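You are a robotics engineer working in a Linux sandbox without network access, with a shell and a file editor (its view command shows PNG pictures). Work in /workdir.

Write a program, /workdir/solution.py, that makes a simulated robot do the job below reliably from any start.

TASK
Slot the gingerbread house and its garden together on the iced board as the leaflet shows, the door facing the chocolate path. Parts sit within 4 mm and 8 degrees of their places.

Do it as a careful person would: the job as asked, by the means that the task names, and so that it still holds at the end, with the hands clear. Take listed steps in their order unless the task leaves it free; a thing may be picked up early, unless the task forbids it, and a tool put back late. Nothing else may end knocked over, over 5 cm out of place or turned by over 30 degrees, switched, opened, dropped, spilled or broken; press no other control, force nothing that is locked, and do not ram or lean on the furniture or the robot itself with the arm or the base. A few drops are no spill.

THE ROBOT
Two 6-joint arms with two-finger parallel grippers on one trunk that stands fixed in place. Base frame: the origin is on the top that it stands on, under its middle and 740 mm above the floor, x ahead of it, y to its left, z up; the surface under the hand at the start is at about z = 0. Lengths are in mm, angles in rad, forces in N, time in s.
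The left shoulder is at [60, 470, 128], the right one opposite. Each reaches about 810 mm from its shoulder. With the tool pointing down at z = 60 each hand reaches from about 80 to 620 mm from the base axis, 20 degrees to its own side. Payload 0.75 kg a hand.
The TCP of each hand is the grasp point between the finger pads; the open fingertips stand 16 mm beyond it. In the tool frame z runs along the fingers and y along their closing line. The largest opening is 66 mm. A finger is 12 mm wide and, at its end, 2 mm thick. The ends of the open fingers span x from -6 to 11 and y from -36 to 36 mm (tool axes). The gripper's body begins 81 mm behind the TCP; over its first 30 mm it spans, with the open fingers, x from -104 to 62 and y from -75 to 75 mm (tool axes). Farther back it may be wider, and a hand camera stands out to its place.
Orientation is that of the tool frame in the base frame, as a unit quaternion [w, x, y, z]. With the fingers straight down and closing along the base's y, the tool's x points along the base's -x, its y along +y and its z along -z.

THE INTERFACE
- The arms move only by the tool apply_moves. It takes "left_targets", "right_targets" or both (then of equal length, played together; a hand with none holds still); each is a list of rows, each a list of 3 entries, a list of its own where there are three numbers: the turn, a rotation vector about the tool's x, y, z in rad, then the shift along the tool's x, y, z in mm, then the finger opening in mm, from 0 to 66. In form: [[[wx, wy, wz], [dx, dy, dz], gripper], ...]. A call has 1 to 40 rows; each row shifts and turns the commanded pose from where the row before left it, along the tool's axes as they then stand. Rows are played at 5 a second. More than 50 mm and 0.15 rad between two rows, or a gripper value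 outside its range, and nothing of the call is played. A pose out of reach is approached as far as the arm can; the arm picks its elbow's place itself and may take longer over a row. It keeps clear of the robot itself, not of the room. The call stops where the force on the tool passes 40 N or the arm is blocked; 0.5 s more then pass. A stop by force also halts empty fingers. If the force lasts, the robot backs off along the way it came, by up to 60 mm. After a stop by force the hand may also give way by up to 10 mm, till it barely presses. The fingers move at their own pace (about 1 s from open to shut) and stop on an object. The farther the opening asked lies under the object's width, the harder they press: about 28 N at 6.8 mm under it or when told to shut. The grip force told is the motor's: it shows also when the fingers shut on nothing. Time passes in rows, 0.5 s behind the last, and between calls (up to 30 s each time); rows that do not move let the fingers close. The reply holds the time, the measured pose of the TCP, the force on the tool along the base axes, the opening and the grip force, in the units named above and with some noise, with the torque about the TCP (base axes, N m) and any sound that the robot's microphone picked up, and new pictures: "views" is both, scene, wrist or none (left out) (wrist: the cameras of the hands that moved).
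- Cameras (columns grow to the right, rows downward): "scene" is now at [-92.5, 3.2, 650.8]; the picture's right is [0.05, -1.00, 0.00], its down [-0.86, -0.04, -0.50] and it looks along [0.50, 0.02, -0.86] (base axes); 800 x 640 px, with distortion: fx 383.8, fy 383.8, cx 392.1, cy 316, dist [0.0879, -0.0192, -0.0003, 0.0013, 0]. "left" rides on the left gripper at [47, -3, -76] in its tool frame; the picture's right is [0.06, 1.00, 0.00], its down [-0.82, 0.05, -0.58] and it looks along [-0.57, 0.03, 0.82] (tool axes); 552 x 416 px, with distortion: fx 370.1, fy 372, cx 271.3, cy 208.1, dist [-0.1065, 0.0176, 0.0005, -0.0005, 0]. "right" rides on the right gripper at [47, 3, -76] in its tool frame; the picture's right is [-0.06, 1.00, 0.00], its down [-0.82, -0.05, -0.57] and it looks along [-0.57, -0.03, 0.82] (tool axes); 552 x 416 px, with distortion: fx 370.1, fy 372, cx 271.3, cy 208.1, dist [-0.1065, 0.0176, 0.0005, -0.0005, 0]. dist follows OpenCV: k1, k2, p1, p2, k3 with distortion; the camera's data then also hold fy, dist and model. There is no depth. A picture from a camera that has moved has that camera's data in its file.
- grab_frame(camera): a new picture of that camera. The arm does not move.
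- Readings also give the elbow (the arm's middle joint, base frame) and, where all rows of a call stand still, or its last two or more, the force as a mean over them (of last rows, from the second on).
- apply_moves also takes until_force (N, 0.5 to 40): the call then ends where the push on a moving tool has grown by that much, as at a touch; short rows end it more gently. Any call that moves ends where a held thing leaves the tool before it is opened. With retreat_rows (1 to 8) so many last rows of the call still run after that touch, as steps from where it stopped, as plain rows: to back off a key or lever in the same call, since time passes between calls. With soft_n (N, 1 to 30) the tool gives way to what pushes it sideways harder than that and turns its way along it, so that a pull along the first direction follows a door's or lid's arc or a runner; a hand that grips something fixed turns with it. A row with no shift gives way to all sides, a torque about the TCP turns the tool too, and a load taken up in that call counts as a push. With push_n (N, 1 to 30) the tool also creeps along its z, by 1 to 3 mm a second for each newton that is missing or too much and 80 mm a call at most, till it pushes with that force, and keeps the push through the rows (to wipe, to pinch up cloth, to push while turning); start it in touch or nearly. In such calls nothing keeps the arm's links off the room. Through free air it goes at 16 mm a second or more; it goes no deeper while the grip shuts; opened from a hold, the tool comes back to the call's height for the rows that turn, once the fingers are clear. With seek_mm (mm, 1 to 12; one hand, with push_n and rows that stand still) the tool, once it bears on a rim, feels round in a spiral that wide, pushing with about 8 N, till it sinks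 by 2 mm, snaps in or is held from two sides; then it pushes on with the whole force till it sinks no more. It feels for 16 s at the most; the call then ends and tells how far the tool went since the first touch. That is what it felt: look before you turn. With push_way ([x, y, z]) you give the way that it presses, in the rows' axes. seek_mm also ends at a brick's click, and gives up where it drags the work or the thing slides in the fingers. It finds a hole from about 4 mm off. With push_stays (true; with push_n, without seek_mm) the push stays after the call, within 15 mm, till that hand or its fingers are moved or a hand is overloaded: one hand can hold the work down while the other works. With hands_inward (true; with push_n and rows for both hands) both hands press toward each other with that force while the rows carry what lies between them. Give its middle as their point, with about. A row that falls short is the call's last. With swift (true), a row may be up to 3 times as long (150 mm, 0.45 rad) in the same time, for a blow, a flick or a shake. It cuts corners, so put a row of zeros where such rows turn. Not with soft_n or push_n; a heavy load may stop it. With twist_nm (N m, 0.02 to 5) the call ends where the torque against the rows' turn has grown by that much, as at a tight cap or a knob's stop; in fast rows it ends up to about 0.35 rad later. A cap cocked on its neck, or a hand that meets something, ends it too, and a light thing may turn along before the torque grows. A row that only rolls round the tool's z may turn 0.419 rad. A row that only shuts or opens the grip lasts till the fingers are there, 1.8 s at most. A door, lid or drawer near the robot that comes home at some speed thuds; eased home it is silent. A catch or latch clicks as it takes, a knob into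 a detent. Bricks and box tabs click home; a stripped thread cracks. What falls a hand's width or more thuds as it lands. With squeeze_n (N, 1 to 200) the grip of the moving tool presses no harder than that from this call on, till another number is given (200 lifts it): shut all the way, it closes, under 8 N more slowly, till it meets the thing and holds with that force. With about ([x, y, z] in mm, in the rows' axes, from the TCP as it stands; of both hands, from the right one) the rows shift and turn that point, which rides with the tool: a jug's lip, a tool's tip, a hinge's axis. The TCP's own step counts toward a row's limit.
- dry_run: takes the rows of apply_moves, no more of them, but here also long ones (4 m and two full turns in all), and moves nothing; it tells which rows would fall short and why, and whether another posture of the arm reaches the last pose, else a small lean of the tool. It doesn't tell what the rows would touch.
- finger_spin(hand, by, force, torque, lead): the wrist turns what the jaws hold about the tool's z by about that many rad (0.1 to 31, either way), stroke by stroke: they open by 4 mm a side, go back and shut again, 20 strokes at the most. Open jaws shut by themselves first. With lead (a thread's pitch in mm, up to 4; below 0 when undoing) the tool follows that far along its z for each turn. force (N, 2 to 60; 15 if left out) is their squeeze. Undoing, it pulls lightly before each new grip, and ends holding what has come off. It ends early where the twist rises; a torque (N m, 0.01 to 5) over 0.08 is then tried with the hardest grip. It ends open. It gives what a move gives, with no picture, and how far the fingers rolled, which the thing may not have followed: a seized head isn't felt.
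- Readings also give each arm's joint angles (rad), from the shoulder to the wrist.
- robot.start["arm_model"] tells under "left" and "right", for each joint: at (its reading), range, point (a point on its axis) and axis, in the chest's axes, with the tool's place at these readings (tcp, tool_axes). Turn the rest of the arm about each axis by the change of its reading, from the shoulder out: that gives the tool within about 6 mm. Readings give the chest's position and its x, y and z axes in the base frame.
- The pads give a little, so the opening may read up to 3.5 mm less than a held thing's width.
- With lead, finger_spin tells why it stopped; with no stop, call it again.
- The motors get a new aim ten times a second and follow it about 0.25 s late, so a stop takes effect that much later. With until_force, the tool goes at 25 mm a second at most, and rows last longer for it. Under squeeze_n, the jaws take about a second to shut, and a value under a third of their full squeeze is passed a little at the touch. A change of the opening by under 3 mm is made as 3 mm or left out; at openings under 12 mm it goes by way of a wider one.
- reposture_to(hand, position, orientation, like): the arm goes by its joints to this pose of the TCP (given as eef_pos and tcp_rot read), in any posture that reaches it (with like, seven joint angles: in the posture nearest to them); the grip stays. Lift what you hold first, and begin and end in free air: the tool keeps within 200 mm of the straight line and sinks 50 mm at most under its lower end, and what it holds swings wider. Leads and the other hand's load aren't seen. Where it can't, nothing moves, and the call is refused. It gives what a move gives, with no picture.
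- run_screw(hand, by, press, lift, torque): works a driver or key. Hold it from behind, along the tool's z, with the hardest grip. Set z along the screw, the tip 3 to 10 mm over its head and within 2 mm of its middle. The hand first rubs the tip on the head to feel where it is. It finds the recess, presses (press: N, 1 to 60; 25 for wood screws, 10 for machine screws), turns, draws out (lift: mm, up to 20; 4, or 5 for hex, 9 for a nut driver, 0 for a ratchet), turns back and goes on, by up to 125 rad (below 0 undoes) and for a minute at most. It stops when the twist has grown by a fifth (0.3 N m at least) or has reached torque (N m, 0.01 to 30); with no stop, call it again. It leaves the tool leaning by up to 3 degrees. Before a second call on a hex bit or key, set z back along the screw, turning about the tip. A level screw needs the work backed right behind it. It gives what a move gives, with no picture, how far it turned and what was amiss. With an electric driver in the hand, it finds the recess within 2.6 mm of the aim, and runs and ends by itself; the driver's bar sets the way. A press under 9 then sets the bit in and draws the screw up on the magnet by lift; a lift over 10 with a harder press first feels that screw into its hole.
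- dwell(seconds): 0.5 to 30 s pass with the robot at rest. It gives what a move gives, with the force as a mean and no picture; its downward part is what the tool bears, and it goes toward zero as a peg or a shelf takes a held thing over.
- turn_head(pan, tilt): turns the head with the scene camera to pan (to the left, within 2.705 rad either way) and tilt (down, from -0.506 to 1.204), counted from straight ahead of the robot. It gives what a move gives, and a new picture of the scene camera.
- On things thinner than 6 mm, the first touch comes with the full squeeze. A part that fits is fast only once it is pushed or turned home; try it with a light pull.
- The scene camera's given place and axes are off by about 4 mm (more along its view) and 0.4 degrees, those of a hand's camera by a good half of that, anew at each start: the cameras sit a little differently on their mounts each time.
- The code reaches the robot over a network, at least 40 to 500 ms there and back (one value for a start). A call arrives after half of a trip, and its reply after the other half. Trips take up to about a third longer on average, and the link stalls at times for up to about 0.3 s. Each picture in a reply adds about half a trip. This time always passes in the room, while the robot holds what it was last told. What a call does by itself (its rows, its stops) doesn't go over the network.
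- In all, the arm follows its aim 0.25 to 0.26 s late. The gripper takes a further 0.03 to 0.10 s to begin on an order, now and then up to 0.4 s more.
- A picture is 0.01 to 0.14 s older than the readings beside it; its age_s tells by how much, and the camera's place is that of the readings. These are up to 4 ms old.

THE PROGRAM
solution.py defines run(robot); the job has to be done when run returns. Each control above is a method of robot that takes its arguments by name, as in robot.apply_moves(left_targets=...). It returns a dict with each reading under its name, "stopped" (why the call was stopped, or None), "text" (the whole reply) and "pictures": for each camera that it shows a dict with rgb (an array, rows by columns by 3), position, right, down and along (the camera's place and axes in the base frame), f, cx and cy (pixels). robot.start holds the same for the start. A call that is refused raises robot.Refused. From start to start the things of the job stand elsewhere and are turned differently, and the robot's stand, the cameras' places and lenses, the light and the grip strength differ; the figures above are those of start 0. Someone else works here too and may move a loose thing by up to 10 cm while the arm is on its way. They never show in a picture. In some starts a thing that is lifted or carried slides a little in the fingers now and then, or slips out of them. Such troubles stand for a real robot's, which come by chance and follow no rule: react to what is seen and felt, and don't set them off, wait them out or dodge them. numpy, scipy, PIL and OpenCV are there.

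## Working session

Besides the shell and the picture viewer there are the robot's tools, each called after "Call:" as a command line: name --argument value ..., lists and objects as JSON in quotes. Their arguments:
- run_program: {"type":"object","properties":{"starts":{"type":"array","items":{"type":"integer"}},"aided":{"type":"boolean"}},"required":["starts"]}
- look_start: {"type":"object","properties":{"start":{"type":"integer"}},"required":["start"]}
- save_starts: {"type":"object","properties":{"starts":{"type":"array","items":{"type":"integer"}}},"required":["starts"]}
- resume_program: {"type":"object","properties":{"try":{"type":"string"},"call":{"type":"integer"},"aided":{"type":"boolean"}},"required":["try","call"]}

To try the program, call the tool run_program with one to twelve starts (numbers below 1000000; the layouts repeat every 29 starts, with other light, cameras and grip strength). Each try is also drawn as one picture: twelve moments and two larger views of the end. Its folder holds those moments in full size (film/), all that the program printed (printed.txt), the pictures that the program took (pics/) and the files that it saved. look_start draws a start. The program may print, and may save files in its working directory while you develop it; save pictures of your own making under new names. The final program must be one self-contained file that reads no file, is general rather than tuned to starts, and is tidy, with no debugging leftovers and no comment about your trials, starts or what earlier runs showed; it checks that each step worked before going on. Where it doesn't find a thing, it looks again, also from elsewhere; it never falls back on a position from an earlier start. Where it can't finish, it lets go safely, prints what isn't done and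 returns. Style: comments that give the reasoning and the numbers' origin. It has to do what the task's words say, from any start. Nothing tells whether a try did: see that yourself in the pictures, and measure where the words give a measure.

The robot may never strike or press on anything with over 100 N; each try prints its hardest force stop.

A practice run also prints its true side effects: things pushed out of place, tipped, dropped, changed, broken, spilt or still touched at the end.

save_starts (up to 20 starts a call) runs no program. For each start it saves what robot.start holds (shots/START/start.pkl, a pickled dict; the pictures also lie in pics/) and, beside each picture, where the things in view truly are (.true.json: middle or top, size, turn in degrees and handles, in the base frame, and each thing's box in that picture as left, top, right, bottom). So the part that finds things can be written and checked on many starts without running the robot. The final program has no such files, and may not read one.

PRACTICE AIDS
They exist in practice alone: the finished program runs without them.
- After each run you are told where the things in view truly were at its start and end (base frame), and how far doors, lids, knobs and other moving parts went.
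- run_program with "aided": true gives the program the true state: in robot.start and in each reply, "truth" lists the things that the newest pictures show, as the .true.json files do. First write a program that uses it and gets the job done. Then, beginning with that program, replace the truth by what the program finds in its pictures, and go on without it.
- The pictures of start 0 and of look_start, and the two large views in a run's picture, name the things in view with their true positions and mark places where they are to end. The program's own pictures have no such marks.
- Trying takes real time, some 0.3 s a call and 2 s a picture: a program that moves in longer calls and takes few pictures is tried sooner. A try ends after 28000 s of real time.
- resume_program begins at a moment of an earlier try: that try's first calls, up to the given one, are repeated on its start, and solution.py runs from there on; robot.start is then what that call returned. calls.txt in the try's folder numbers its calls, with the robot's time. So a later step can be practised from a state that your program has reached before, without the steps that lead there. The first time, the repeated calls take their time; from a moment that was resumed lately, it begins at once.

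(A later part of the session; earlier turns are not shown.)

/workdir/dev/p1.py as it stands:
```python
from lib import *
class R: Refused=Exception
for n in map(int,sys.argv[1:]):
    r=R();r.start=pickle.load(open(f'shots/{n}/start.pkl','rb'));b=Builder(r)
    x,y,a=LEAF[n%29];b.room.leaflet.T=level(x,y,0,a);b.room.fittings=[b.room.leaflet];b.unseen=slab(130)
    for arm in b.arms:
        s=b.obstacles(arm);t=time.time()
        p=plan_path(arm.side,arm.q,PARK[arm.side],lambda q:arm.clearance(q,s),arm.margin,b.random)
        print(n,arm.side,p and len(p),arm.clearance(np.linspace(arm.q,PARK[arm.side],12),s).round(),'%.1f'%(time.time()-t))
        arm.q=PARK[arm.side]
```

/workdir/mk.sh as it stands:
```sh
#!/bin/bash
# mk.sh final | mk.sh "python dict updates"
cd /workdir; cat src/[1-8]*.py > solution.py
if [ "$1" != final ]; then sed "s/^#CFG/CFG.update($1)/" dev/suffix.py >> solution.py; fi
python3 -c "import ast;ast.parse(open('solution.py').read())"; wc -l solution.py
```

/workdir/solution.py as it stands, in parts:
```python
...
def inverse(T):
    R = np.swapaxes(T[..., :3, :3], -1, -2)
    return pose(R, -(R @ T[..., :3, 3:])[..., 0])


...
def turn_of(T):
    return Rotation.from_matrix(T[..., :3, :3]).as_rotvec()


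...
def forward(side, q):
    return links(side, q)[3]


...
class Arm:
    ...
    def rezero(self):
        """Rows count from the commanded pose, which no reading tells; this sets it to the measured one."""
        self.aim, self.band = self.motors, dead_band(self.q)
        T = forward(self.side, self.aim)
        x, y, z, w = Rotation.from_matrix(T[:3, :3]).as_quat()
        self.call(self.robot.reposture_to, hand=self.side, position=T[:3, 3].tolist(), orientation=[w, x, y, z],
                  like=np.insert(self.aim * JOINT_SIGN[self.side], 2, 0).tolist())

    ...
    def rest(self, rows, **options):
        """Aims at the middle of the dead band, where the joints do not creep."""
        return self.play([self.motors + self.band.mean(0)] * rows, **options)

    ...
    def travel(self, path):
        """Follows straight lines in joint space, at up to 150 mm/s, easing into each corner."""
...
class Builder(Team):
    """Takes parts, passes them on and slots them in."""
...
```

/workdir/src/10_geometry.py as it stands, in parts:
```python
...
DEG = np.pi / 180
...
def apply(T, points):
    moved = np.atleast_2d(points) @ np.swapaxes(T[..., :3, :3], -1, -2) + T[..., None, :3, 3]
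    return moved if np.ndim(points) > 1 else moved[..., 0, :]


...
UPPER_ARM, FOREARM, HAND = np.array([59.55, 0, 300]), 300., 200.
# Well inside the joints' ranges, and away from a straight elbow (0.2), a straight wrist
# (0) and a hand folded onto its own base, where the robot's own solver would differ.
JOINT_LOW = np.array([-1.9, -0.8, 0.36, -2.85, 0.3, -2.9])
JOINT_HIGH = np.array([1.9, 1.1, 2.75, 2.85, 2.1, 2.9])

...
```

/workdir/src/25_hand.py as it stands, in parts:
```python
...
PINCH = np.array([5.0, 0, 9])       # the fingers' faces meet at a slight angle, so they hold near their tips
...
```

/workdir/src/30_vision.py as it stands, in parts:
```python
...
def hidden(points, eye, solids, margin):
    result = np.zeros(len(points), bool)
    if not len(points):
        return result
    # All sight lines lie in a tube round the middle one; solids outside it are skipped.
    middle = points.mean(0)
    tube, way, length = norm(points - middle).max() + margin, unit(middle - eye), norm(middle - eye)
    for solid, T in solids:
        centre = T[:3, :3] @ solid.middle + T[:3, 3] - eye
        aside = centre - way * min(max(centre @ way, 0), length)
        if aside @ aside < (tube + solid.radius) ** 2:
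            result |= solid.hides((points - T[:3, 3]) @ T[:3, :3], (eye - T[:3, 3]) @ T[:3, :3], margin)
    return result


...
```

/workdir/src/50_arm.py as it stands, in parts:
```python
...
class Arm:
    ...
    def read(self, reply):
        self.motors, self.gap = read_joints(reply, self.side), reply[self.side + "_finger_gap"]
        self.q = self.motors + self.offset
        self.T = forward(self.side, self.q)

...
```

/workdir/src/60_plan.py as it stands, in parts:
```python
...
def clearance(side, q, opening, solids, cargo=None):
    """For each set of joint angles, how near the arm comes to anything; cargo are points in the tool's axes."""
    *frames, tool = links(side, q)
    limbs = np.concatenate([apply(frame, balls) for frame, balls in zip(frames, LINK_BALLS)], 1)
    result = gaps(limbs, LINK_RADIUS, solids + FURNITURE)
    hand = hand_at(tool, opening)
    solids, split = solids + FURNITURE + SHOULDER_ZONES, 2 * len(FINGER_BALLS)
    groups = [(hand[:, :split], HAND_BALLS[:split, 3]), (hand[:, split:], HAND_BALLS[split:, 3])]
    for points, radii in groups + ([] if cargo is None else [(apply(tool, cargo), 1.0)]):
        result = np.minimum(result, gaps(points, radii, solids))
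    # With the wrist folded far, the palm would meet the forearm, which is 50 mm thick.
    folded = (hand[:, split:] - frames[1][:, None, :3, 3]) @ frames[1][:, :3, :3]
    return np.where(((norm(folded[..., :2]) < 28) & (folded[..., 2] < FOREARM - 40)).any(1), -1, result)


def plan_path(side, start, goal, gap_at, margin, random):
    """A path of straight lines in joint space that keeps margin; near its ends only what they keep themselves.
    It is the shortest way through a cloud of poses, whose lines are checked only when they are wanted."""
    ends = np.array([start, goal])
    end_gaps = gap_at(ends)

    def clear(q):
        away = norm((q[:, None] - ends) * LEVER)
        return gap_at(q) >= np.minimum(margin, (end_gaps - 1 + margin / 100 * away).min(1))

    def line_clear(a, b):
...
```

```bash
cd /workdir; cat src/[1-8]*.py > solution.py; cat >> solution.py <<'E'
def run(robot):
    b=Builder(robot);a=b.arms[1];a.rezero()
    print(robot.start['arm_model']['right'])
    q0=np.array([0.2,-0.1,1.3,0,1.5,0.]);a.travel([a.q,q0])
    for q6 in (0,0.8,1.57,2.3,2.85):
        out=[]
        for q5 in (1.8,1.95,2.1,2.2,-1.7):
            if q5<0: continue
            q=q0.copy();q[5]=q6;q1=q.copy();q[4]=q5
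            T=forward('right',np.vstack([a.aim,np.linspace(q0,q1,20),np.linspace(q1,q,8)]))
            rows=[[turn_of(s).tolist(),s[:3,3].tolist(),66] for s in inverse(T[:-1])@T[1:]]
            r=robot.dry_run(right_targets=rows);print(q6,q5,r['text'][:300].replace('\n',' | '))
    print('\n'*3000)
E
```

```text
(no output)
```

Call:
run_program --starts '[21]' --aided true

```text
start 21: the program ran to its end; ended at 6 s after 22 calls; force stops 0; side effects: none; picture: runs/018_start21/film.png
truly, at the start (base frame, mm): iced house board middle [314.0, 43.0, 13.0], turned -89.0 degrees; gingerbread side wall middle [320.0, 396.0, 54.0], turned -84.0 degrees; door gable middle [370.0, 402.0, 67.0], turned -84.0 degrees; gingerbread roof panel middle [265.0, -325.0, 32.0], turned 0.0 degrees; biscuit tree middle [433.0, 288.0, 56.0], turned -84.0 degrees; biscuit fence middle [415.0, -197.0, 33.0], turned -90.0 degrees; lollipop middle [310.0, -169.0, 45.0], turned -90.0 degrees; gingerbread side wall middle [270.0, 391.0, 54.0], turned -84.0 degrees; window gable middle [419.0, 408.0, 67.0], turned -84.0 degrees; gingerbread roof panel middle [385.0, -325.0, 32.0], turned 0.0 degrees; biscuit tree middle [383.0, 283.0, 56.0], turned -84.0 degrees; biscuit fence middle [365.0, -197.0, 33.0], turned -90.0 degrees; lollipop middle [310.0, -222.0, 45.0], turned -90.0 degrees; gingerbread chimney middle [245.0, -195.0, 41.0], turned -90.0 degrees; gingerbread man middle [333.0, 277.0, 54.0], turned -84.0 degrees; biscuit snowman middle [284.0, 272.0, 54.0], turned -84.0 degrees
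truly, at the end (base frame, mm): iced house board middle [314.0, 43.0, 13.0], turned -89.0 degrees; gingerbread side wall middle [320.0, 396.0, 54.0], turned -84.0 degrees; door gable middle [370.0, 402.0, 67.0], turned -84.0 degrees; gingerbread roof panel middle [265.0, -325.0, 32.0], turned 0.0 degrees; biscuit tree middle [433.0, 288.0, 56.0], turned -84.0 degrees; biscuit fence middle [415.0, -197.0, 33.0], turned -90.0 degrees; lollipop middle [310.0, -169.0, 45.0], turned -90.0 degrees; gingerbread side wall middle [270.0, 391.0, 54.0], turned -84.0 degrees; window gable middle [419.0, 408.0, 67.0], turned -84.0 degrees; gingerbread roof panel middle [385.0, -325.0, 32.0], turned 0.0 degrees; biscuit tree middle [383.0, 283.0, 56.0], turned -84.0 degrees; biscuit fence middle [365.0, -197.0, 33.0], turned -90.0 degrees; lollipop middle [310.0, -222.0, 45.0], turned -90.0 degrees; gingerbread chimney middle [245.0, -195.0, 41.0], turned -90.0 degrees; gingerbread man middle [333.0, 277.0, 54.0], turned -84.0 degrees; biscuit snowman middle [284.0, 272.0, 54.0], turned -84.0 degrees
```

```bash
cd /workdir; W=900 ./pl
```

```text
{'at': [0.66253, -0.05323, 0.0, 1.4481, 0.00175, 1.75615, 0.66096], 'range': [[-3.05433, 3.05433], [-1.81514, 1.22173], [0.0, 0.0], [0.03491, 3.10669], [-3.05433, 3.05433], [-1.8326, 2.19911], [-3.05433, 3.05433]], 'point': [[60.0, -470.0, -48.0], [60.0, -470.0, 0.0], [60.0, -470.0, 0.0], [94.3, -443.2, 302.8], [249.6, -322.1, 337.8], [327.2, -261.5, 355.3], [326.3, -262.0, 250.5]], 'axis': [[0.0, 0.0, 1.0], [-0.6151, 0.7885, 0.0], [0.0, 0.0, 0.0], [-0.6151, 0.7885, 0.0], [0.7763, 0.6056, 0.1749], [-0.6153, 0.7883, 0.0017], [-0.0086, -0.0046, -1.0]], 'slides': [False, False, False, False, False, False, False], 'tcp': [325.6, -262.5, 155.5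], 'tool_axes': [[-1.0, -0.001, 0.0078], [-0.0011, 1.0, -0.0046], [-0.0078, -0.0046, -1.0]]}
0 1.8 every row is in reach
0 1.95 every row is in reach
0 2.1 every row is in reach
0 2.2 every row is in reach
0.8 1.8 every row is in reach
0.8 1.95 every row is in reach
0.8 2.1 every row is in reach
0.8 2.2 every row is in reach
1.57 1.8 every row is in reach
1.57 1.95 every row is in reach
1.57 2.1 every row is in reach
1.57 2.2 every row is in reach
2.3 1.8 every row is in reach
2.3 1.95 every row is in reach
2.3 2.1 every row is in reach
2.3 2.2 every row is in reach
2.85 1.8 every row is in reach
2.85 1.95 every row is in reach
2.85 2.1 every row is in reach
2.85 2.2 every row is in reach
```

```bash
cd /workdir; cat src/[1-8]*.py > solution.py; cat >> solution.py <<'E'
def run(robot):
    b=Builder(robot);a=b.arms[1];a.rezero()
    np.set_printoptions(precision=3,suppress=True)
    q0=np.array([0.6,-0.1,1.3,0,1.5,0.]);a.travel([a.q,q0])
    for q6 in (0,1.57,2.2,2.85):
        q=q0.copy();q[5]=q6;a.travel([a.q,q])
        for q5 in (1.7,1.8,1.9,2.0,2.1,1.5):
            q[4]=q5
            try:
                a.travel([a.q,q.copy()]);r=a.rest(2,views='scene' if q5==2.1 else 'none');print(q6,q5,a.q-q,r['right_ft_force'],r['right_moment'])
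            except Trouble as t: print(q6,q5,t,a.q)
    print('\n'*3000)
E
```

```text
(no output)
```

Call:
run_program --starts '[21]' --aided true

```text
start 21: the program ran to its end; ended at 78 s after 54 calls; force stops 0; side effects: none; picture: runs/019_start21/film.png
truly, at the start (base frame, mm): iced house board middle [314.0, 43.0, 13.0], turned -89.0 degrees; gingerbread side wall middle [320.0, 396.0, 54.0], turned -84.0 degrees; door gable middle [370.0, 402.0, 67.0], turned -84.0 degrees; gingerbread roof panel middle [265.0, -325.0, 32.0], turned 0.0 degrees; biscuit tree middle [433.0, 288.0, 56.0], turned -84.0 degrees; biscuit fence middle [415.0, -197.0, 33.0], turned -90.0 degrees; lollipop middle [310.0, -169.0, 45.0], turned -90.0 degrees; gingerbread side wall middle [270.0, 391.0, 54.0], turned -84.0 degrees; window gable middle [419.0, 408.0, 67.0], turned -84.0 degrees; gingerbread roof panel middle [385.0, -325.0, 32.0], turned 0.0 degrees; biscuit tree middle [383.0, 283.0, 56.0], turned -84.0 degrees; biscuit fence middle [365.0, -197.0, 33.0], turned -90.0 degrees; lollipop middle [310.0, -222.0, 45.0], turned -90.0 degrees; gingerbread chimney middle [245.0, -195.0, 41.0], turned -90.0 degrees; gingerbread man middle [333.0, 277.0, 54.0], turned -84.0 degrees; biscuit snowman middle [284.0, 272.0, 54.0], turned -84.0 degrees
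truly, at the end (base frame, mm): iced house board middle [314.0, 43.0, 13.0], turned -89.0 degrees; gingerbread side wall middle [320.0, 396.0, 54.0], turned -84.0 degrees; door gable middle [370.0, 402.0, 67.0], turned -84.0 degrees; gingerbread roof panel middle [265.0, -325.0, 32.0], turned 0.0 degrees; biscuit tree middle [433.0, 288.0, 56.0], turned -84.0 degrees; biscuit fence middle [415.0, -197.0, 33.0], turned -90.0 degrees; lollipop middle [310.0, -169.0, 45.0], turned -90.0 degrees; gingerbread side wall middle [270.0, 391.0, 54.0], turned -84.0 degrees; window gable middle [419.0, 408.0, 67.0], turned -84.0 degrees; gingerbread roof panel middle [385.0, -325.0, 32.0], turned 0.0 degrees; biscuit tree middle [383.0, 283.0, 56.0], turned -84.0 degrees; biscuit fence middle [365.0, -197.0, 33.0], turned -90.0 degrees; lollipop middle [310.0, -222.0, 45.0], turned -90.0 degrees; gingerbread chimney middle [245.0, -195.0, 41.0], turned -90.0 degrees; gingerbread man middle [333.0, 277.0, 54.0], turned -84.0 degrees; biscuit snowman middle [284.0, 272.0, 54.0], turned -84.0 degrees
```

```bash
cd /workdir; W=900 ./pl; ls runs/019*/pics
```

```text
0 1.7 [-0.     0.003 -0.001  0.003  0.006 -0.002] [-1.3, 0.4, -2.6] [0.01, -0.11, -0.03]
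0 1.8 [-0.     0.002 -0.001  0.002  0.004 -0.002] [0.7, 1.1, 0.7] [-0.06, 0.06, -0.02]
0 1.9 [-0.004  0.002  0.002  0.002 -0.002 -0.004] [1.7, 2.4, 2.1] [-0.04, 0.04, -0.03]
0 2.0 [-0.003  0.002  0.001  0.     0.    -0.004] [2.7, 1.3, 1.8] [-0.01, -0.07, 0.01]
0 2.1 [-0.003  0.001  0.001  0.001 -0.002 -0.003] [1.2, 1.9, 1.6] [-0.01, -0.08, -0.05]
0 1.5 [-0.003  0.     0.002  0.002  0.005 -0.002] [1.4, 1.5, 0.6] [0.04, -0.14, 0.0]
1.57 1.7 [-0.003 -0.001  0.002  0.002  0.007 -0.001] [5.7, 3.5, 6.1] [-0.09, 0.07, -0.02]
1.57 1.8 [-0.001 -0.001  0.002  0.002  0.    -0.   ] [-1.1, -0.6, -4.2] [0.16, -0.17, 0.03]
1.57 1.9 [ 0.    -0.001  0.    -0.002  0.003 -0.   ] [-1.5, -1.5, -5.6] [0.08, -0.28, -0.02]
1.57 2.0 [-0.002 -0.001  0.001  0.003  0.002 -0.001] [3.4, 3.1, 2.8] [0.01, -0.02, -0.01]
1.57 2.1 [-0.003 -0.001  0.001  0.002  0.001 -0.001] [5.5, 3.2, 5.7] [-0.07, 0.14, -0.02]
1.57 1.5 [-0.002 -0.002  0.002  0.001 -0.003  0.   ] [1.5, -1.1, 0.7] [0.12, -0.11, -0.02]
2.2 1.7 [-0.    -0.002  0.003  0.002 -0.004 -0.003] [3.2, 1.4, 2.5] [-0.06, 0.11, -0.02]
2.2 1.8 [-0.002 -0.003  0.003  0.005  0.003 -0.004] [4.8, 3.2, 4.6] [-0.03, 0.03, 0.0]
2.2 1.9 [-0.001 -0.002  0.002 -0.001  0.003 -0.004] [-0.4, 0.5, -2.4] [0.06, -0.15, -0.02]
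2.2 2.0 [-0.001 -0.003  0.002 -0.     0.002 -0.003] [2.8, 0.6, 1.2] [0.04, -0.02, -0.01]
2.2 2.1 [-0.001 -0.003  0.002 -0.002  0.001 -0.004] [2.0, 1.2, 0.9] [-0.02, 0.1, 0.0]
2.2 1.5 [-0.001 -0.003  0.001  0.001  0.004 -0.002] [2.2, 1.2, 1.8] [0.07, -0.13, 0.0]
2.85 1.7 [-0.002 -0.003  0.002  0.004 -0.002 -0.006] [2.9, 2.4, 2.0] [0.05, -0.03, 0.02]
2.85 1.8 [ 0.001 -0.004  0.002 -0.001  0.003 -0.004] [2.0, 0.8, 0.4] [0.1, -0.15, 0.05]
2.85 1.9 [ 0.002 -0.004  0.002  0.001  0.003  0.   ] [3.9, 2.6, 2.6] [-0.06, 0.03, 0.01]
2.85 2.0 [ 0.002 -0.004  0.002 -0.001  0.001 -0.   ] [2.5, 0.6, 1.7] [0.07, -0.02, 0.0]
2.85 2.1 [ 0.    -0.004  0.003 -0.002 -0.004  0.001] [4.7, 4.2, 4.9] [-0.06, 0.14, 0.0]
2.85 1.5 [ 0.001 -0.005  0.004  0.003  0.     0.   ] [5.3, 2.6, 6.8] [-0.11, 0.07, 0.03]
000_left.json
000_left.png
000_right.json
000_right.png
000_scene.json
000_scene.png
015_scene.json
015_scene.png
031_scene.json
031_scene.png
047_scene.json
047_scene.png
063_scene.json
063_scene.png
```

```bash
cd /workdir; cat > dev/ed.py <<'E'
def sub(f,a,b,n=1):
    import glob
    f=glob.glob('/workdir/src/%s*'%f)[0] if f.isdigit() else '/workdir/'+f
    s=open(f).read();assert a in s,(f,a);assert n!=1 or s.count(a)==1,('several',f,a)
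    open(f,'w').write(s.replace(a,b))
def between(f,a,b,new):
    import glob
    f=glob.glob('/workdir/src/%s*'%f)[0] if f.isdigit() else '/workdir/'+f
    s=open(f).read();i=s.index(a);j=s.index(b,i+1) if b else len(s)
    open(f,'w').write(s[:i]+new+s[j:])
E
export OMP_NUM_THREADS=1 OPENBLAS_NUM_THREADS=1 PYTHONPATH=/workdir/dev; python3 - <<'E'
from ed import *
between('60','    # With the wrist folded far','\n\ndef plan_path','    return result\n')
sub('10','2.85, 2.1, 2.9])','2.85, 2.14, 2.9])')
sub('10','''away from a straight elbow (0.2), a straight wrist
# (0) and a hand folded onto its own base, where the robot's own solver would differ.''','''away from a straight elbow (0.2)
# and a straight wrist (0), where the robot's own solver would differ.''')
E
python3 dev/p1.py 21 0 3 6 9; ./mk.sh "stop_after=2,verbose=2"
```

```text
2074 solution.pyTraceback (most recent call last):
  File "/workdir/dev/p1.py", line 1, in <module>
    from lib import *
  File "/workdir/dev/lib.py", line 3, in <module>
    for f in sorted(glob.glob('/workdir/src/[1-8]*.py')): exec(compile(open(f).read(),f,'exec'))
                                                          ~~~~^^^^^^^^^^^^^^^^^^^^^^^^^^^^^^^^^^
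  File "/workdir/src/10_geometry.py", line 6, in <module>
    import cv2
ModuleNotFoundError: No module named 'cv2'
```

Call:
run_program --starts '[21]' --aided true

```text
start 21: the program ran to its end; ended at 580 s after 299 calls; force stops 0; side effects: none; picture: runs/020_start21/film.png
truly, at the start (base frame, mm): iced house board middle [314.0, 43.0, 13.0], turned -89.0 degrees; gingerbread side wall middle [320.0, 396.0, 54.0], turned -84.0 degrees; door gable middle [370.0, 402.0, 67.0], turned -84.0 degrees; gingerbread roof panel middle [265.0, -325.0, 32.0], turned 0.0 degrees; biscuit tree middle [433.0, 288.0, 56.0], turned -84.0 degrees; biscuit fence middle [415.0, -197.0, 33.0], turned -90.0 degrees; lollipop middle [310.0, -169.0, 45.0], turned -90.0 degrees; gingerbread side wall middle [270.0, 391.0, 54.0], turned -84.0 degrees; window gable middle [419.0, 408.0, 67.0], turned -84.0 degrees; gingerbread roof panel middle [385.0, -325.0, 32.0], turned 0.0 degrees; biscuit tree middle [383.0, 283.0, 56.0], turned -84.0 degrees; biscuit fence middle [365.0, -197.0, 33.0], turned -90.0 degrees; lollipop middle [310.0, -222.0, 45.0], turned -90.0 degrees; gingerbread chimney middle [245.0, -195.0, 41.0], turned -90.0 degrees; gingerbread man middle [333.0, 277.0, 54.0], turned -84.0 degrees; biscuit snowman middle [284.0, 272.0, 54.0], turned -84.0 degrees
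truly, at the end (base frame, mm): iced house board middle [314.0, 43.0, 13.0], turned -89.0 degrees; gingerbread side wall middle [350.0, -2.0, 60.0], turned -179.0 degrees; door gable middle [370.0, 402.0, 67.0], turned -84.0 degrees; gingerbread roof panel middle [265.0, -325.0, 32.0], turned 0.0 degrees; biscuit tree middle [433.0, 288.0, 56.0], turned -84.0 degrees; biscuit fence middle [415.0, -197.0, 33.0], turned -90.0 degrees; lollipop middle [310.0, -169.0, 45.0], turned -90.0 degrees; gingerbread side wall middle [348.0, 88.0, 60.0], turned -179.0 degrees; window gable middle [419.0, 408.0, 67.0], turned -84.0 degrees; gingerbread roof panel middle [385.0, -325.0, 32.0], turned 0.0 degrees; biscuit tree middle [383.0, 283.0, 56.0], turned -84.0 degrees; biscuit fence middle [365.0, -197.0, 33.0], turned -90.0 degrees; lollipop middle [310.0, -222.0, 45.0], turned -90.0 degrees; gingerbread chimney middle [245.0, -195.0, 41.0], turned -90.0 degrees; gingerbread man middle [333.0, 277.0, 54.0], turned -84.0 degrees; biscuit snowman middle [284.0, 272.0, 54.0], turned -84.0 degrees
```

```bash
cd /workdir; ./pl
```

```text
   2    2    3s  fitting leaflet True [ 525.7 -224. ] -91.7 0.65/426
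   3    8    4s  travel left 2 [300.1 391.7 289.1] err [-0.1 -1.7  0.9] 6s
   4   10    5s  travel right 2 [ 299.3 -390.6  289.3] err [0.7 0.6 0.7] 2s
   5   12    9s  fitting board True [312.   49.8] -89.2 0.95/369
   5   12    9s  fitting leaflet True [ 528.5 -223.2] -92.0 0.70/639
   5   12   11s  fitting rack True [368.  410.4] -83.6 0.61/1176
   5   12   12s  fitting tray True [ 363.8 -190.6] -89.6 0.55/505
   6   21   14s  travel left 2 [345.   87.9 144.6] err [-1.1  1.1  2.1] 9s
   8   31   18s  travel left 3 [330.7  46.4 154.1] err [-0.5  1.   0.7] 9s
  10   34   20s  travel left 2 [326.7  67.9 152.3] err [ 0.7 -0.3  1.7] 3s
  12   44   24s  travel left 2 [290.3  69.1 154.6] err [ 0.4 -0.9 -1.5] 9s
  14   48   26s  travel left 2 [324.6 100.5 145.5] err [ 0.6 -1.9  1.3] 3s
  15   49   28s  calib (array([ -6.7,   6.6,  -2.1,  19.1, -21.3, -55.1]), array([-0.9,  1.7,  3. ,  1.1,  2.4,  1.4])) (array([ 0.,  0., -0., -0., -0.,  0.]), array([0., 0., 0., 0., 0., 0.])) res [0.7 1.8 2.3 0.7 1.  0.6] [317.4 
  16   54   29s  travel left 2 [300.  391.4 292.6] err [ 0.  -1.4 -2.6] 5s
  17   58   31s  travel right 2 [330.9  -4.2 146.3] err [-0.3 -0.3  0.6] 4s
  20   72   36s  travel right 3 [274.8  15.8 145.2] err [1.  0.3 1.7] 12s
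  22   76   38s  travel right 2 [333.3  25.9 151.8] err [ 0.2 -0.1  2. ] 3s
  24   86   42s  travel right 2 [295.5  24.2 150. ] err [0.1 1.5 3. ] 9s
  26   90   45s  travel right 2 [349.3   4.  145.5] err [-0.4  1.1  1.4] 3s
  27   91   46s  calib (array([-18.2,   8.8,  -6.2,  19.5, -21.3, -62.3]), array([-0.8,  1.3,  3.2,  0.8,  1. ,  0.4])) (array([ 11.2,  11.7, -10.3, -54.4,  31.1,   1.3]), array([ 2.9,  0.8,  1. , -1.2, -0.4, -0.9])) res [1.  1.6 
  28   96   48s  travel right 2 [ 299.6 -391.9  289.5] err [0.4 1.9 0.5] 6s
  30   99   50s  fitting board True [313.4  39.5] -89.6 0.96/369
  30   99   50s  fitting leaflet True [ 530.2 -234.7] -92.4 0.55/639
  30   99   50s  fitting rack True [372.2 399.3] -84.1 0.62/1172
  30   99   50s  fitting tray True [ 364.4 -187. ] -90.2 0.50/505
  31  104   52s  travel right 2 [ 269.9 -286.9  128.5] err [-0.1  0.3 -0.6] 6s
  33  114   55s  travel right 2 [ 280.2 -370.6  127.6] err [-0.6  0.9  0.4] 8s
  34  115   56s  identify at [ 261.2 -329.7   15. ] 2
  34  115   58s   find roof panel 0.74 [ 262.1 -328.2   31.6] est-true [-2.9 -3.2 -0.4] tilt 0/0 yaw -0/0 2s
  34  115   59s   find chimney 0.29 [ 292.7 -341.7   41.2] est-true [  47.7 -146.7    0.2] tilt 175/0 yaw -91/-90 2s
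  34  115   62s   find lollipop 0.27 [ 267.8 -348.4   32.4] est-true [ -42.2 -126.4  -12.6] tilt 71/0 yaw -25/-90 2s
  35  124   64s  travel right 2 [ 360.8 -361.5  129.6] err [-1.1  1.2 -1.6] 9s
  37  131   66s  travel right 2 [ 368.  -277.4  128.6] err [-0.5  0.4 -0.6] 6s
  38  132   67s  identify at [ 377.2 -319.9   15. ] 2
  38  132   70s   find roof panel 0.79 [ 382.  -328.9   30.8] est-true [-3.  -3.9 -1.2] tilt 0/0 yaw -0/0 2s
  38  132   71s   find chimney 0.24 [ 360.4 -342.2   30.9] est-true [ 115.4 -147.2  -10.1] tilt 84/0 yaw 89/-90 2s
  38  132   73s   find lollipop 0.31 [ 388.2 -347.    27.8] est-true [  78.2 -125.   -17.2] tilt 69/0 yaw -136/-90 2s
  39  140   75s  travel right 2 [ 319.5 -212.3  124.9] err [-0.1 -0.1  3. ] 9s
  41  147   78s  travel right 2 [ 346.2 -292.2  127.3] err [-0.   0.4  0.7] 6s
  42  148   79s  identify at [ 345.7 -247.7   15. ] 2
  42  148   80s   find chimney 0.14 [ 299.2 -216.5   38.2] est-true [ 54.2 -21.5  -2.8] tilt 89/0 yaw 167/-90 1s
  42  148   81s   find lollipop 0.46 [ 308.  -211.4   48.6] est-true [-2.  10.6  3.6] tilt 39/0 yaw 84/-90 1s
  43  154   82s  travel right 2 [ 330.3 -229.4  129.8] err [-1.2  0.5 -1.9] 5s
  45  160   85s  travel right 2 [ 336.9 -145.8  128.6] err [ 0.   0.1 -0.6] 6s
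  46  161   85s  identify at [ 346.6 -188.6   15. ] 2
  46  161   87s   find chimney 0.15 [ 298.8 -210.8   36.1] est-true [ 53.8 -15.8  -4.9] tilt 79/0 yaw 151/-90 1s
  46  161   89s   find lollipop 0.60 [ 308.1 -238.8   48.2] est-true [ -1.9 -16.8   3.2] tilt 39/0 yaw -91/-90 2s
  47  167   90s  travel right 2 [ 209.5 -147.3  128.1] err [ 0.1  0.9 -0.1] 6s
  49  174   92s  travel right 2 [ 236.2 -227.2  127. ] err [0.  1.5 1. ] 6s
  50  175   93s  identify at [ 235.8 -181.7   15. ] 2
  50  175   95s   find chimney 0.65 [ 242.8 -197.4   41.6] est-true [-2.2 -2.4  0.6] tilt 1/0 yaw -90/-90 1s
  50  175   95s   find lollipop 0.00 [ 0.   0.  36.5] est-true [-310.   169.    -8.5] tilt 0/0 yaw 0/-90 0s
  51  183   97s  travel right 2 [289.  -27.7 127.1] err [1.3 0.2 0.9] 8s
  53  192   99s  travel right 2 [ 388.  -134.6  139.6] err [-1.   1.1  0.1] 8s
  54  192  100s  identify at [316.6 -62.8  15. ] 2
  54  192  101s   find lollipop 0.25 [ 304.6 -155.1   46.7] est-true [-5.4 13.9  1.7] tilt 14/0 yaw -80/-90 0s
  55  197  102s  travel right 2 [ 296.  -147.3  128.3] err [-0.   1.4 -0.3] 4s
  57  200  104s  travel right 2 [ 313.8 -142.7  128.3] err [ 0.   0.9 -0.4] 2s
  58  200  104s  identify at [ 295.5 -101.9   15. ] 2
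  58  200  106s   find lollipop 0.33 [ 287.4 -150.9   30.1] est-true [-22.6  18.1 -14.9] tilt 89/0 yaw -93/-90 1s
  59  205  107s  travel right 2 [ 444.7 -260.8  127.8] err [-0.6  2.   0.2] 4s
  61  213  109s  travel right 2 [ 416.6 -175.5  128.3] err [-0.4 -0.4 -0.4] 8s
  62  214  110s  identify at [ 425.8 -218.9   15. ] 2
  62  214  111s   find lollipop 0.00 [ 287.4 -150.9   30.1] est-true [-22.6  18.1 -14.9] tilt 89/0 yaw -93/-90 0s
  63  217  112s  travel right 2 [287.7 -98.3 128.9] err [-0.1  0.3 -0.9] 3s
  65  223  114s  travel right 2 [ 296.9 -174.5  128.3] err [-0.5  0.8 -0.3] 5s
  66  224  115s  identify at [ 313.8 -133.3   15. ] 2
  66  224  117s   find lollipop 0.44 [ 309.  -158.6   48.4] est-true [-1.  10.4  3.4] tilt 37/0 yaw 91/-90 1s
  67  228  118s  travel right 2 [ 358.7 -265.4  127.2] err [1.5 0.7 0.7] 4s
  69  235  120s  travel right 2 [ 351.4 -188.8  128.5] err [-0.1 -0.2 -0.5] 6s
  70  236  121s  identify at [ 377.6 -224.3   15. ] 2
  70  236  121s   find lollipop 0.00 [ 309.  -158.6   48.4] est-true [-1.  10.4  3.4] tilt 37/0 yaw 91/-90 0s
  71  239  123s  travel right 2 [ 303.6 -160.5  128.9] err [ 0.6 -0.2 -0.9] 4s
  73  247  125s  travel right 2 [ 277.7 -244.9  127.4] err [0.4 0.7 0.6] 7s
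  74  248  126s  identify at [ 295.5 -203.8   15. ] 2
  74  248  127s   find lollipop 0.49 [ 312.3 -158.3   49.1] est-true [ 2.3 10.7  4.1] tilt 40/0 yaw 93/-90 1s
  75  252  129s  travel right 2 [ 327.4 -158.5  128.5] err [ 0.   0.6 -0.5] 4s
  77  256  130s  travel right 2 [ 363.8 -158.7  128.5] err [-0.6  1.2 -0.5] 3s
  78  256  131s  identify at [ 344.8 -117.5   15. ] 2
  78  256  132s   find lollipop 0.35 [ 303.9 -155.4   51.3] est-true [-6.1 13.6  6.3] tilt 49/0 yaw 91/-90 1s
  78  256  133s  route wall left 1.4 [ 0.  0. 74.] w8 z[-0.  0. -1.] b36   1s
  78  256  133s  route wall left 1.5 [ 0.  0. 74.] w8 z[-0.  0. -1.] b36   0s
  78  256  133s  TAKE left wall [ 0.  0. 74.] w8 z[-0.  0. -1.] b36
  80  265  136s   travel left 2 [272.3 383.7 138.8] err [1.  0.3 0.2] 4s
  81  266  137s   pin wall True 0.72/57 moved [ 2.3  0.3 -0.1] [ 1.3  0.3 -0.1] est-true [ 5.1 -1.7 -0.1] tilt 1/0 yaw -84/-84
  84  269  137s   settle left 3 [-0.7  0.   0.5] 0.6
  93  276  140s   slide left 47 in 9, short -0.3, aside 1.0 f [7.9, -3.8, 1.2]
  94  278  140s   shut left 7.1
 101  284  143s   slide left 28 in 7, short -0.2, aside 0.5 f [1.8, -1.0, -6.2]
 102  285  144s   pin wall True 0.86/18 moved [ 0.8 -3.4 -2.6] [-3.8 -0.4 -0.3] est-true [ 4.9 -4.9 -2.5] tilt 3/1 yaw -84/-83
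 102  285  144s  route wall left -2.5 [-1. -0. 77.] w8 z[-0.1  0.  -1. ] b36   0s
 102  285  144s  INSERT left wall [-45.  35.  14.]
 102  285  144s   shut left 7.1
 103  291  147s   travel left 3 [343.9  84.9 128.1] err [0.  0.4 1.2] 6s
 103  291  147s   shut left 7.1
 105  296  150s   travel right 2 [412.8   4.2 155.8] err [-1.6  0.6  2.3] 4s
 107  300  153s   travel right 2 [389.2 -26.  125.6] err [-0.1  1.2  2.4] 3s
 108  300  154s    pin wall True 0.57/22 0.64/193 0.80/207 moved [2.4 1.  2.7] [ 0.8 -2.5  0.4] est-true [ 0.2 -2.7 -0.5] tilt 3/3 yaw 1/-179
 108  300  154s   measured 0.55/22 0.69/193 0.84/206 board 1.00/41 0.95/104 0.91/107 off goal [ 2.5  1.6 30.5] [ 1.3 -2.4  0.3] miss 30.7 2.7 cams 0.5 1.3 1.4
 109  302  155s    travel left 2 [342.   85.6 115.4] err [ 1.1 -0.7 -0.3] 2s
 116  308  158s   settle left 8 [-0.1  0.6 -0. ] 0.3
 118  310  159s    pin wall True 0.43/19 0.82/205 moved [-0.1  0.5  0.4] [ 0.2 -0.   0.2] est-true [ 0.2 -1.6 -0.5] tilt 0/1 yaw 1/-179
 118  310  159s   measured 0.44/20 0.84/203 board 0.99/45 0.85/108 off goal [-0.1  0.4 18.4] [0.5 0.  0.5] miss 18.4 0.7 cams 0.5 1.0
 119  311  160s   settle left 1 [ 0.  -0.3 -0. ] 0.3
 122  314  161s   slide left 17 in 3, short 11.3, aside 0.8 f [-3.5, 1.6, 10.3]
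 124  316  163s    pin wall True 0.50/21 0.79/173 moved [ 0.8 -0.6  0.2] [-0.9 -0.2 -0.3] est-true [ 0.4 -2.3 -0.6] tilt 1/1 yaw 0/-179
 124  316  163s   measured 0.38/18 0.79/172 board 1.00/47 0.92/73 off goal [ 0.9 -1.  11.2] [ 0.2  0.3 -0.1] miss 11.3 0.4 cams 0.5 1.3
 129  320  165s   slide left 19 in 5, short -1.1, aside 3.8 f [8.6, -10.1, -1.1]
 131  323  167s   travel right 2 [385.5 -13.8 159.6] err [0.8 0.4 1.5] 2s
 133  328  170s   travel right 2 [413.7   0.3 158.6] err [-0.4  1.   1.9] 3s
 134  328  171s    pin wall True 0.44/20 0.83/200 0.68/191 moved [-0.2 -0.6  0.2] [-0.3 -0.2 -0.2] est-true [-0.  -2.4 -1. ] tilt 1/2 yaw 0/-179
 134  328  171s   measured 0.42/19 0.83/200 0.71/191 board 0.99/50 0.95/123 0.91/104 off goal [ 1.7 -3.6 30. ] [-0.7 -0.6 -0.3] miss 30.2 1.0 cams 0.5 1.6 1.5
 135  330  172s    travel left 2 [341.9  85.2 117.2] err [ 1.2 -0.2 -2.5] 2s
 139  334  173s   settle left 5 [-0.6 -0.1  0.1] 0.2
 141  336  175s    pin wall True 0.42/22 0.64/187 moved [-0.4  0.2 -1. ] [-0.5  0.2 -0.2] est-true [-0.2 -2.1 -1. ] tilt 0/1 yaw 0/-179
 141  336  175s   measured 0.50/21 0.65/188 board 0.99/48 0.96/78 off goal [ 0.4 -0.5 17.9] [-0.5  0.2 -0. ] miss 17.9 0.5 cams 0.6 1.3
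 145  339  177s   settle left 4 [-0.1  0.7 -0.2] 0.3
 149  343  179s   slide left 17 in 4, short 7.8, aside 0.8 f [-7.0, 8.6, 4.5]
 151  345  181s    pin wall True 0.46/13 0.73/157 moved [0.4 0.  0.6] [ 0.9 -0.5 -0.5] est-true [-0.1 -2.3 -0.9] tilt 1/1 yaw -0/-179
 151  345  181s   measured 0.52/13 0.73/157 board 0.99/46 0.96/76 off goal [-0.1  0.3  8. ] [ 1.  -0.7 -0.6] miss 8.1 1.4 cams 0.5 1.3
 158  351  184s   slide left 22 in 7, short -3.5, aside 2.7 f [0.5, -1.4, -5.6]
 160  355  186s   travel right 2 [384.4 -12.7 163.8] err [0.7 0.6 1.2] 4s
 162  360  189s   travel right 2 [412.4   2.1 162.8] err [-0.3  0.6  1.6] 3s
 163  360  190s    pin wall True 0.43/20 0.81/201 0.68/191 moved [ 0.6 -0.5  0.1] [-0.2  0.1  0.4] est-true [ 0.5 -2.2 -0.5] tilt 1/2 yaw 0/-179
 163  360  190s   measured 0.42/19 0.81/200 0.72/191 board 0.99/48 0.95/110 0.96/97 off goal [ 1.3 -2.2 34.4] [-0.2 -1.3 -0. ] miss 34.5 1.3 cams 0.5 1.2 1.5
 164  362  191s    travel left 2 [342.1  85.3 114.5] err [ 1.1 -0.4  0.8] 2s
 165  363  191s   settle left 2 [ 0.1 -0.2  0.6] 0.2
 167  365  193s    pin wall True 0.31/22 0.66/183 moved [-0.2 -0.  -0.3] [-0.7  0.1 -0.5] est-true [-0.9 -2.5 -1.6] tilt 1/2 yaw 0/-179
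 167  365  193s   measured 0.32/22 0.66/182 board 0.99/44 0.96/74 off goal [-0.3 -0.2 17.4] [-1.   0.1 -0.4] miss 17.4 1.1 cams 0.6 1.8
 168  366  193s   settle left 1 [-0.   0.1  0.4] 0.2
 174  371  196s   slide left 17 in 6, short 4.6, aside 5.2 f [-14.8, 10.3, 6.6]
 176  373  198s    pin wall True 0.87/10 0.70/158 moved [1.7 1.4 1.1] [ 3.4 -4.   0.1] est-true [-0.9 -2.4 -1.8] tilt 4/4 yaw 0/-179
 176  373  198s   measured 0.85/10 0.72/157 board 0.99/38 0.96/73 off goal [-0.1  0.6  5.3] [ 3.  -3.  -0.4] miss 5.9 4.3 cams 0.7 1.4
 183  380  201s   slide left 25 in 7, short -0.8, aside 1.5 f [3.4, -5.6, -3.9]
the wall does not go in
 183  380  201s  RECOVER
 183  380  201s   shut left 7.1
 184  386  204s   travel left 2 [299.7 391.5 288.8] err [ 0.3 -1.5  1.2] 7s
 184  386  204s   shut left 7.1
 185  393  207s   travel right 2 [ 300.8 -391.7  289.8] err [-0.8  1.7  0.2] 7s
 186  394  208s   fitting board True [313.4  39.5] -89.6 0.96/369
 186  394  208s   fitting leaflet True [ 530.2 -238.6] -92.1 0.58/639
 186  394  208s   fitting rack True [372.4 399.3] -84.1 0.63/1034
 186  394  209s   fitting tray True [ 364.1 -187.4] -90.2 0.56/1882
 187  398  210s   travel right 2 [ 329.1 -229.2  128.1] err [-0.3 -0.1 -0.2] 4s
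 189  405  214s   travel right 2 [ 336.4 -145.8  128.6] err [ 0.3 -0.1 -0.6] 6s
 190  406  214s   identify at [ 346.3 -188.9   15. ] 2
 190  406  216s    find lollipop 0.55 [ 308.7 -186.8   50.6] est-true [ -1.3 -17.8   5.6] tilt 45/0 yaw -91/-90 1s
 190  406  216s  route wall left -2.5 [ 1. -1. 74.] w8 z[-0.1 -0.1 -1. ] b36   0s
 190  406  216s  INSERT left wall [-45.  35.  14.]
 190  406  216s   shut left 7.1
 191  414  220s   travel left 2 [346.1  85.4 125.4] err [-0.8  0.4  1.8] 8s
 191  414  220s   shut left 7.1
 193  421  224s   travel right 3 [302.3  -5.9 156.5] err [1.5 0.9 2.1] 7s
 195  425  226s   travel right 2 [344.6 -16.4 157.2] err [0.  0.4 1.4] 3s
 196  426  227s    pin wall True 0.70/18 0.74/203 0.79/203 moved [ 0.9 -1.9 -4.3] [-3.1  0.1  0.9] est-true [ 0.9 -1.7 -0.2] tilt 3/4 yaw 1/-178
 196  426  227s   measured 0.71/18 0.76/203 0.79/203 board 0.99/43 0.97/57 0.95/85 off goal [ 1.8 -3.1 24.1] [-3.5  0.3  1.1] miss 24.3 3.7 cams 1.4 1.6 1.9
 197  428  228s    travel left 2 [344.6  85.1 117.8] err [-0.4 -0.1  1.8] 2s
 197  428  228s   settle left 1 [-0.1 -0.1  1.8] 0.2
 199  430  230s    pin wall True 0.72/17 0.71/207 moved [-0.3  0.3 -0.3] [0.3 0.1 0. ] est-true [ 0.5 -1.4 -0.5] tilt 0/1 yaw 0/-179
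 199  430  230s   measured 0.71/18 0.71/207 board 0.97/40 0.95/83 off goal [ 0.3  0.2 16.7] [-0.   0.2 -0.1] miss 16.7 0.2 cams 1.1 1.9
 199  430  230s   settle left 0 [-0.2 -0.2  0.3] 0.2
 204  434  232s   slide left 17 in 5, short -0.6, aside 0.5 f [5.3, -5.4, 12.8]
 206  436  234s    pin wall True 0.79/10 0.83/173 moved [ 0.4  0.9 -0.4] [ 0.9 -0.3  0.2] est-true [ 1.3 -1.3 -0.9] tilt 1/0 yaw 0/-179
 206  436  234s   measured 0.81/11 0.83/173 board 0.96/38 0.95/83 off goal [ 0.2  1.3 -0.7] [ 1.  -0.1 -0.1] miss 1.5 1.0 cams 1.3 2.0
 215  445  238s   slide left 42 in 8, short -0.6, aside 0.9 f [-3.7, 4.0, -3.6]
 217  453  240s   travel left 2 [299.2 391.8 289.1] err [ 0.8 -1.8  0.9] 7s
 218  459  242s   travel right 2 [256.9  13.1  97.2] err [0.7 0.6 1.9] 6s
 219  460  243s    pin wall True 0.79/59 0.74/178 moved [ 1.  -0.3  0.3] [-0.2 -0.   0.1] est-true [ 2.3 -1.7 -0.5] tilt 1/0 yaw 0/-179
 219  460  243s   measured 0.81/59 0.76/178 board 0.82/64 0.95/106 off goal [ 1.3  0.8 -0.5] [ 0.5 -0.2  0.1] miss 1.6 0.5 cams 1.5 2.8
 219  460  244s  route wall left 1.6 [ 0.  0. 74.] w8 z[-0.  0. -1.] b36   0s
 219  460  244s  TAKE left wall [ 0.  0. 74.] w8 z[-0.  0. -1.] b36
 220  464  245s   travel left 2 [322.6 389.8 138.5] err [ 0.5 -0.6  0.5] 4s
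 221  465  246s   pin wall True 0.71/59 moved [ 2.1 -0.7  0.2] [ 0.3  0.  -0.2] est-true [ 4.7 -2.6  0.2] tilt 0/0 yaw -84/-84
 222  466  246s   settle left 1 [-0.3  0.1 -1.5] 0.8
 231  474  249s   slide left 49 in 9, short -0.5, aside 0.6 f [4.6, -2.5, 1.1]
 232  476  250s   shut left 7.1
 239  482  255s   slide left 28 in 7, short -0.6, aside 1.3 f [9.3, -1.9, 0.5]
 240  483  256s   pin wall True 0.77/16 moved [-0.2 -2.5 -3.6] [-2.2 -0.6 -0.5] est-true [ 5.5 -5.4 -3. ] tilt 3/1 yaw -85/-84
 240  483  256s  route wall left -2.4 [-2. -0. 77.] w8 z[-0. -0. -1.] b36   0s
 240  483  256s  INSERT left wall [45. 35. 14.]
 241  490  260s   travel right 2 [ 300.7 -389.8  290.7] err [-0.7 -0.2 -0.7] 7s
 241  490  260s   shut left 7.1
 242  497  265s   travel left 4 [345.3  -2.7 122.3] err [ 0.7 -1.1  7. ] 8s
 242  497  265s   shut left 7.1
 244  506  270s   travel right 2 [412.9 -82.3 151.3] err [-0.7 -0.2  1.5] 8s
 246  510  272s   travel right 2 [ 391.3 -113.6  121.4] err [-1.3  1.6  1.3] 3s
 247  511  274s    pin wall True 0.55/16 0.60/189 0.76/206 moved [3.9 1.8 3.3] [ 1.5 -2.  -0.3] est-true [ 0.1 -2.4 -0.6] tilt 2/2 yaw 0/-179
 247  511  274s   measured 0.55/16 0.62/191 0.77/206 board 0.99/31 0.94/91 0.94/135 off goal [ 3.7  4.3 26.7] [ 2.2 -1.5 -0.3] miss 27.3 2.7 cams 1.6 2.0 1.8
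 248  512  275s    travel left 2 [342.8  -5.  112.9] err [0.7 0.3 1.6] 2s
 249  513  275s   settle left 2 [-0.6 -0.2  0.4] 0.2
 251  515  277s    pin wall True 0.68/15 0.79/198 moved [0.2 0.6 0.1] [0.  0.  0.5] est-true [-0.5 -1.3 -0.3] tilt 0/1 yaw 1/-179
 251  515  277s   measured 0.67/15 0.79/197 board 1.00/24 0.92/125 off goal [ 0.7  0.8 18.6] [ 0.5 -0.1  0.5] miss 18.7 0.7 cams 1.7 2.2
 257  521  280s   settle left 6 [ 0.5 -0.2  0.3] 0.2
 261  524  283s   slide left 17 in 4, short 6.6, aside 2.1 f [9.8, -17.6, 0.6]
 263  526  285s    pin wall True 0.75/11 0.68/166 moved [0.8 0.8 0.8] [ 1.4 -2.8  0. ] est-true [-0.3 -1.1 -0.9] tilt 3/3 yaw 0/-179
 263  526  285s   measured 0.76/11 0.68/166 board 1.00/33 0.97/87 off goal [2.1 0.4 8.2] [ 1.  -3.1 -0.1] miss 8.5 3.3 cams 2.0 2.2
 266  529  286s   slide left 22 in 3, short 12.2, aside 1.3 f [-11.2, 16.0, -4.7]
 268  532  288s   travel right 2 [ 391.4 -113.4  122.4] err [-0.1  0.4 -4.9] 2s
 270  540  293s   travel right 3 [374.3 -98.7 149.7] err [1.6 0.2 2.7] 8s
 271  541  295s    pin wall True 0.40/20 0.71/201 0.53/194 moved [-0.  -1.6  0.1] [-0.7 -0.1  0.1] est-true [ 0.2 -2.6 -0.1] tilt 3/3 yaw 1/-179
 271  541  295s   measured 0.62/20 0.69/201 0.61/194 board 0.98/32 0.92/106 0.94/103 off goal [ 1.9 -0.3 18. ] [ 0.1 -2.9 -0.2] miss 18.1 2.9 cams 1.1 1.9 1.3
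 272  544  296s    travel left 2 [344.1  -4.9 110.9] err [0.1 0.2 3.4] 2s
 280  550  300s   settle left 9 [-0.8  0.4 -1.6] 0.4
 282  552  302s    pin wall True 0.70/17 0.59/196 moved [ 0.1  0.2 -0.3] [-0.4  0.2  0.2] est-true [ 0.2 -1.3 -1.1] tilt 1/2 yaw 0/-179
 282  552  302s   measured 0.73/17 0.62/196 board 0.96/33 0.95/105 off goal [ 0.4  0.2 19.9] [-0.9  0.  -0. ] miss 19.9 0.9 cams 2.2 1.6
 284  555  303s   settle left 2 [-0.4  0.4 -0.1] 0.2
 291  561  307s   slide left 17 in 7, short -0.2, aside 1.3 f [-6.1, 8.5, 0.0]
 293  562  309s    pin wall True 0.90/12 0.73/158 moved [ 0.1 -0.3 -0.5] [ 1.1  0.1 -0.2] est-true [ 0.2 -2.  -1.9] tilt 1/1 yaw 1/-179
 293  562  309s   measured 0.88/12 0.73/159 board 0.99/21 0.97/105 off goal [-1.   1.6 -0.2] [0.4 0.4 0.1] miss 1.9 0.6 cams 1.4 1.8
the left arm is far from where it should be
 296  567  310s  RECOVER
 297  574  312s   travel left 3 [299.8 390.  289.1] err [ 0.2 -0.   0.9] 7s
 298  579  313s   travel right 2 [ 302.7 -391.8  292.6] err [-2.7  1.8 -2.6] 5s
 299  580  314s   fitting board True [313.4  39.2] -89.6 0.90/539
 299  580  315s   fitting leaflet True [ 530.2 -238.7] -92.1 0.58/639
 299  580  315s   fitting rack True [372.5 399.2] -84.1 0.63/918
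 299  580  315s   fitting tray True [ 364.1 -187.5] -90.1 0.55/1980
END wall 1.6 0.5; END wall 1.9 0.6; END door gable None; END window gable None; END roof panel None; END roof panel None; END chimney None; END tree None; END tree None; END man None; END snowman None; END lollipop None; END lolli
```

```bash
cd /workdir; cat > dev/c1.py <<'E'
from lib import *
np.set_printoptions(precision=1)
d=sorted(glob.glob('runs/'+sys.argv[1]+'*'))[-1];C=pickle.load(open(d+'/calls.pkl','rb'))
for r in sys.argv[2:]:
    a,b=map(int,r.split('-'));last=None
    for n,side,name,q,m,aim,gap,f in C:
        if a<=n<=b:
            T=forward(side,q)
            if last is None or last[0]!=side: print(n,side,'q',(q*100).round()/100,T[:3,3]);T0=T
            else: print(n,'dpos',apply(T,PINCH)-apply(T0,PINCH),'rot',turn_of(T@inverse(T0))/DEG,'dq',(1000*(m-last[1])).round(),'daim',(1000*(aim-last[2])).round(),'lead',(1000*(aim-m)).round(),f)
            last=side,m,aim
E
export OMP_NUM_THREADS=1 OPENBLAS_NUM_THREADS=1; unset PYTHONPATH; python3 dev/c1.py 020 109-116 118-122 124-129 167-174 293-296
```

```text
Traceback (most recent call last):
  File "/workdir/dev/c1.py", line 1, in <module>
    from lib import *
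  File "/workdir/dev/lib.py", line 3, in <module>
    for f in sorted(glob.glob('/workdir/src/[1-8]*.py')): exec(compile(open(f).read(),f,'exec'))
                                                          ~~~~^^^^^^^^^^^^^^^^^^^^^^^^^^^^^^^^^^
  File "/workdir/src/10_geometry.py", line 6, in <module>
    import cv2
ModuleNotFoundError: No module named 'cv2'
```

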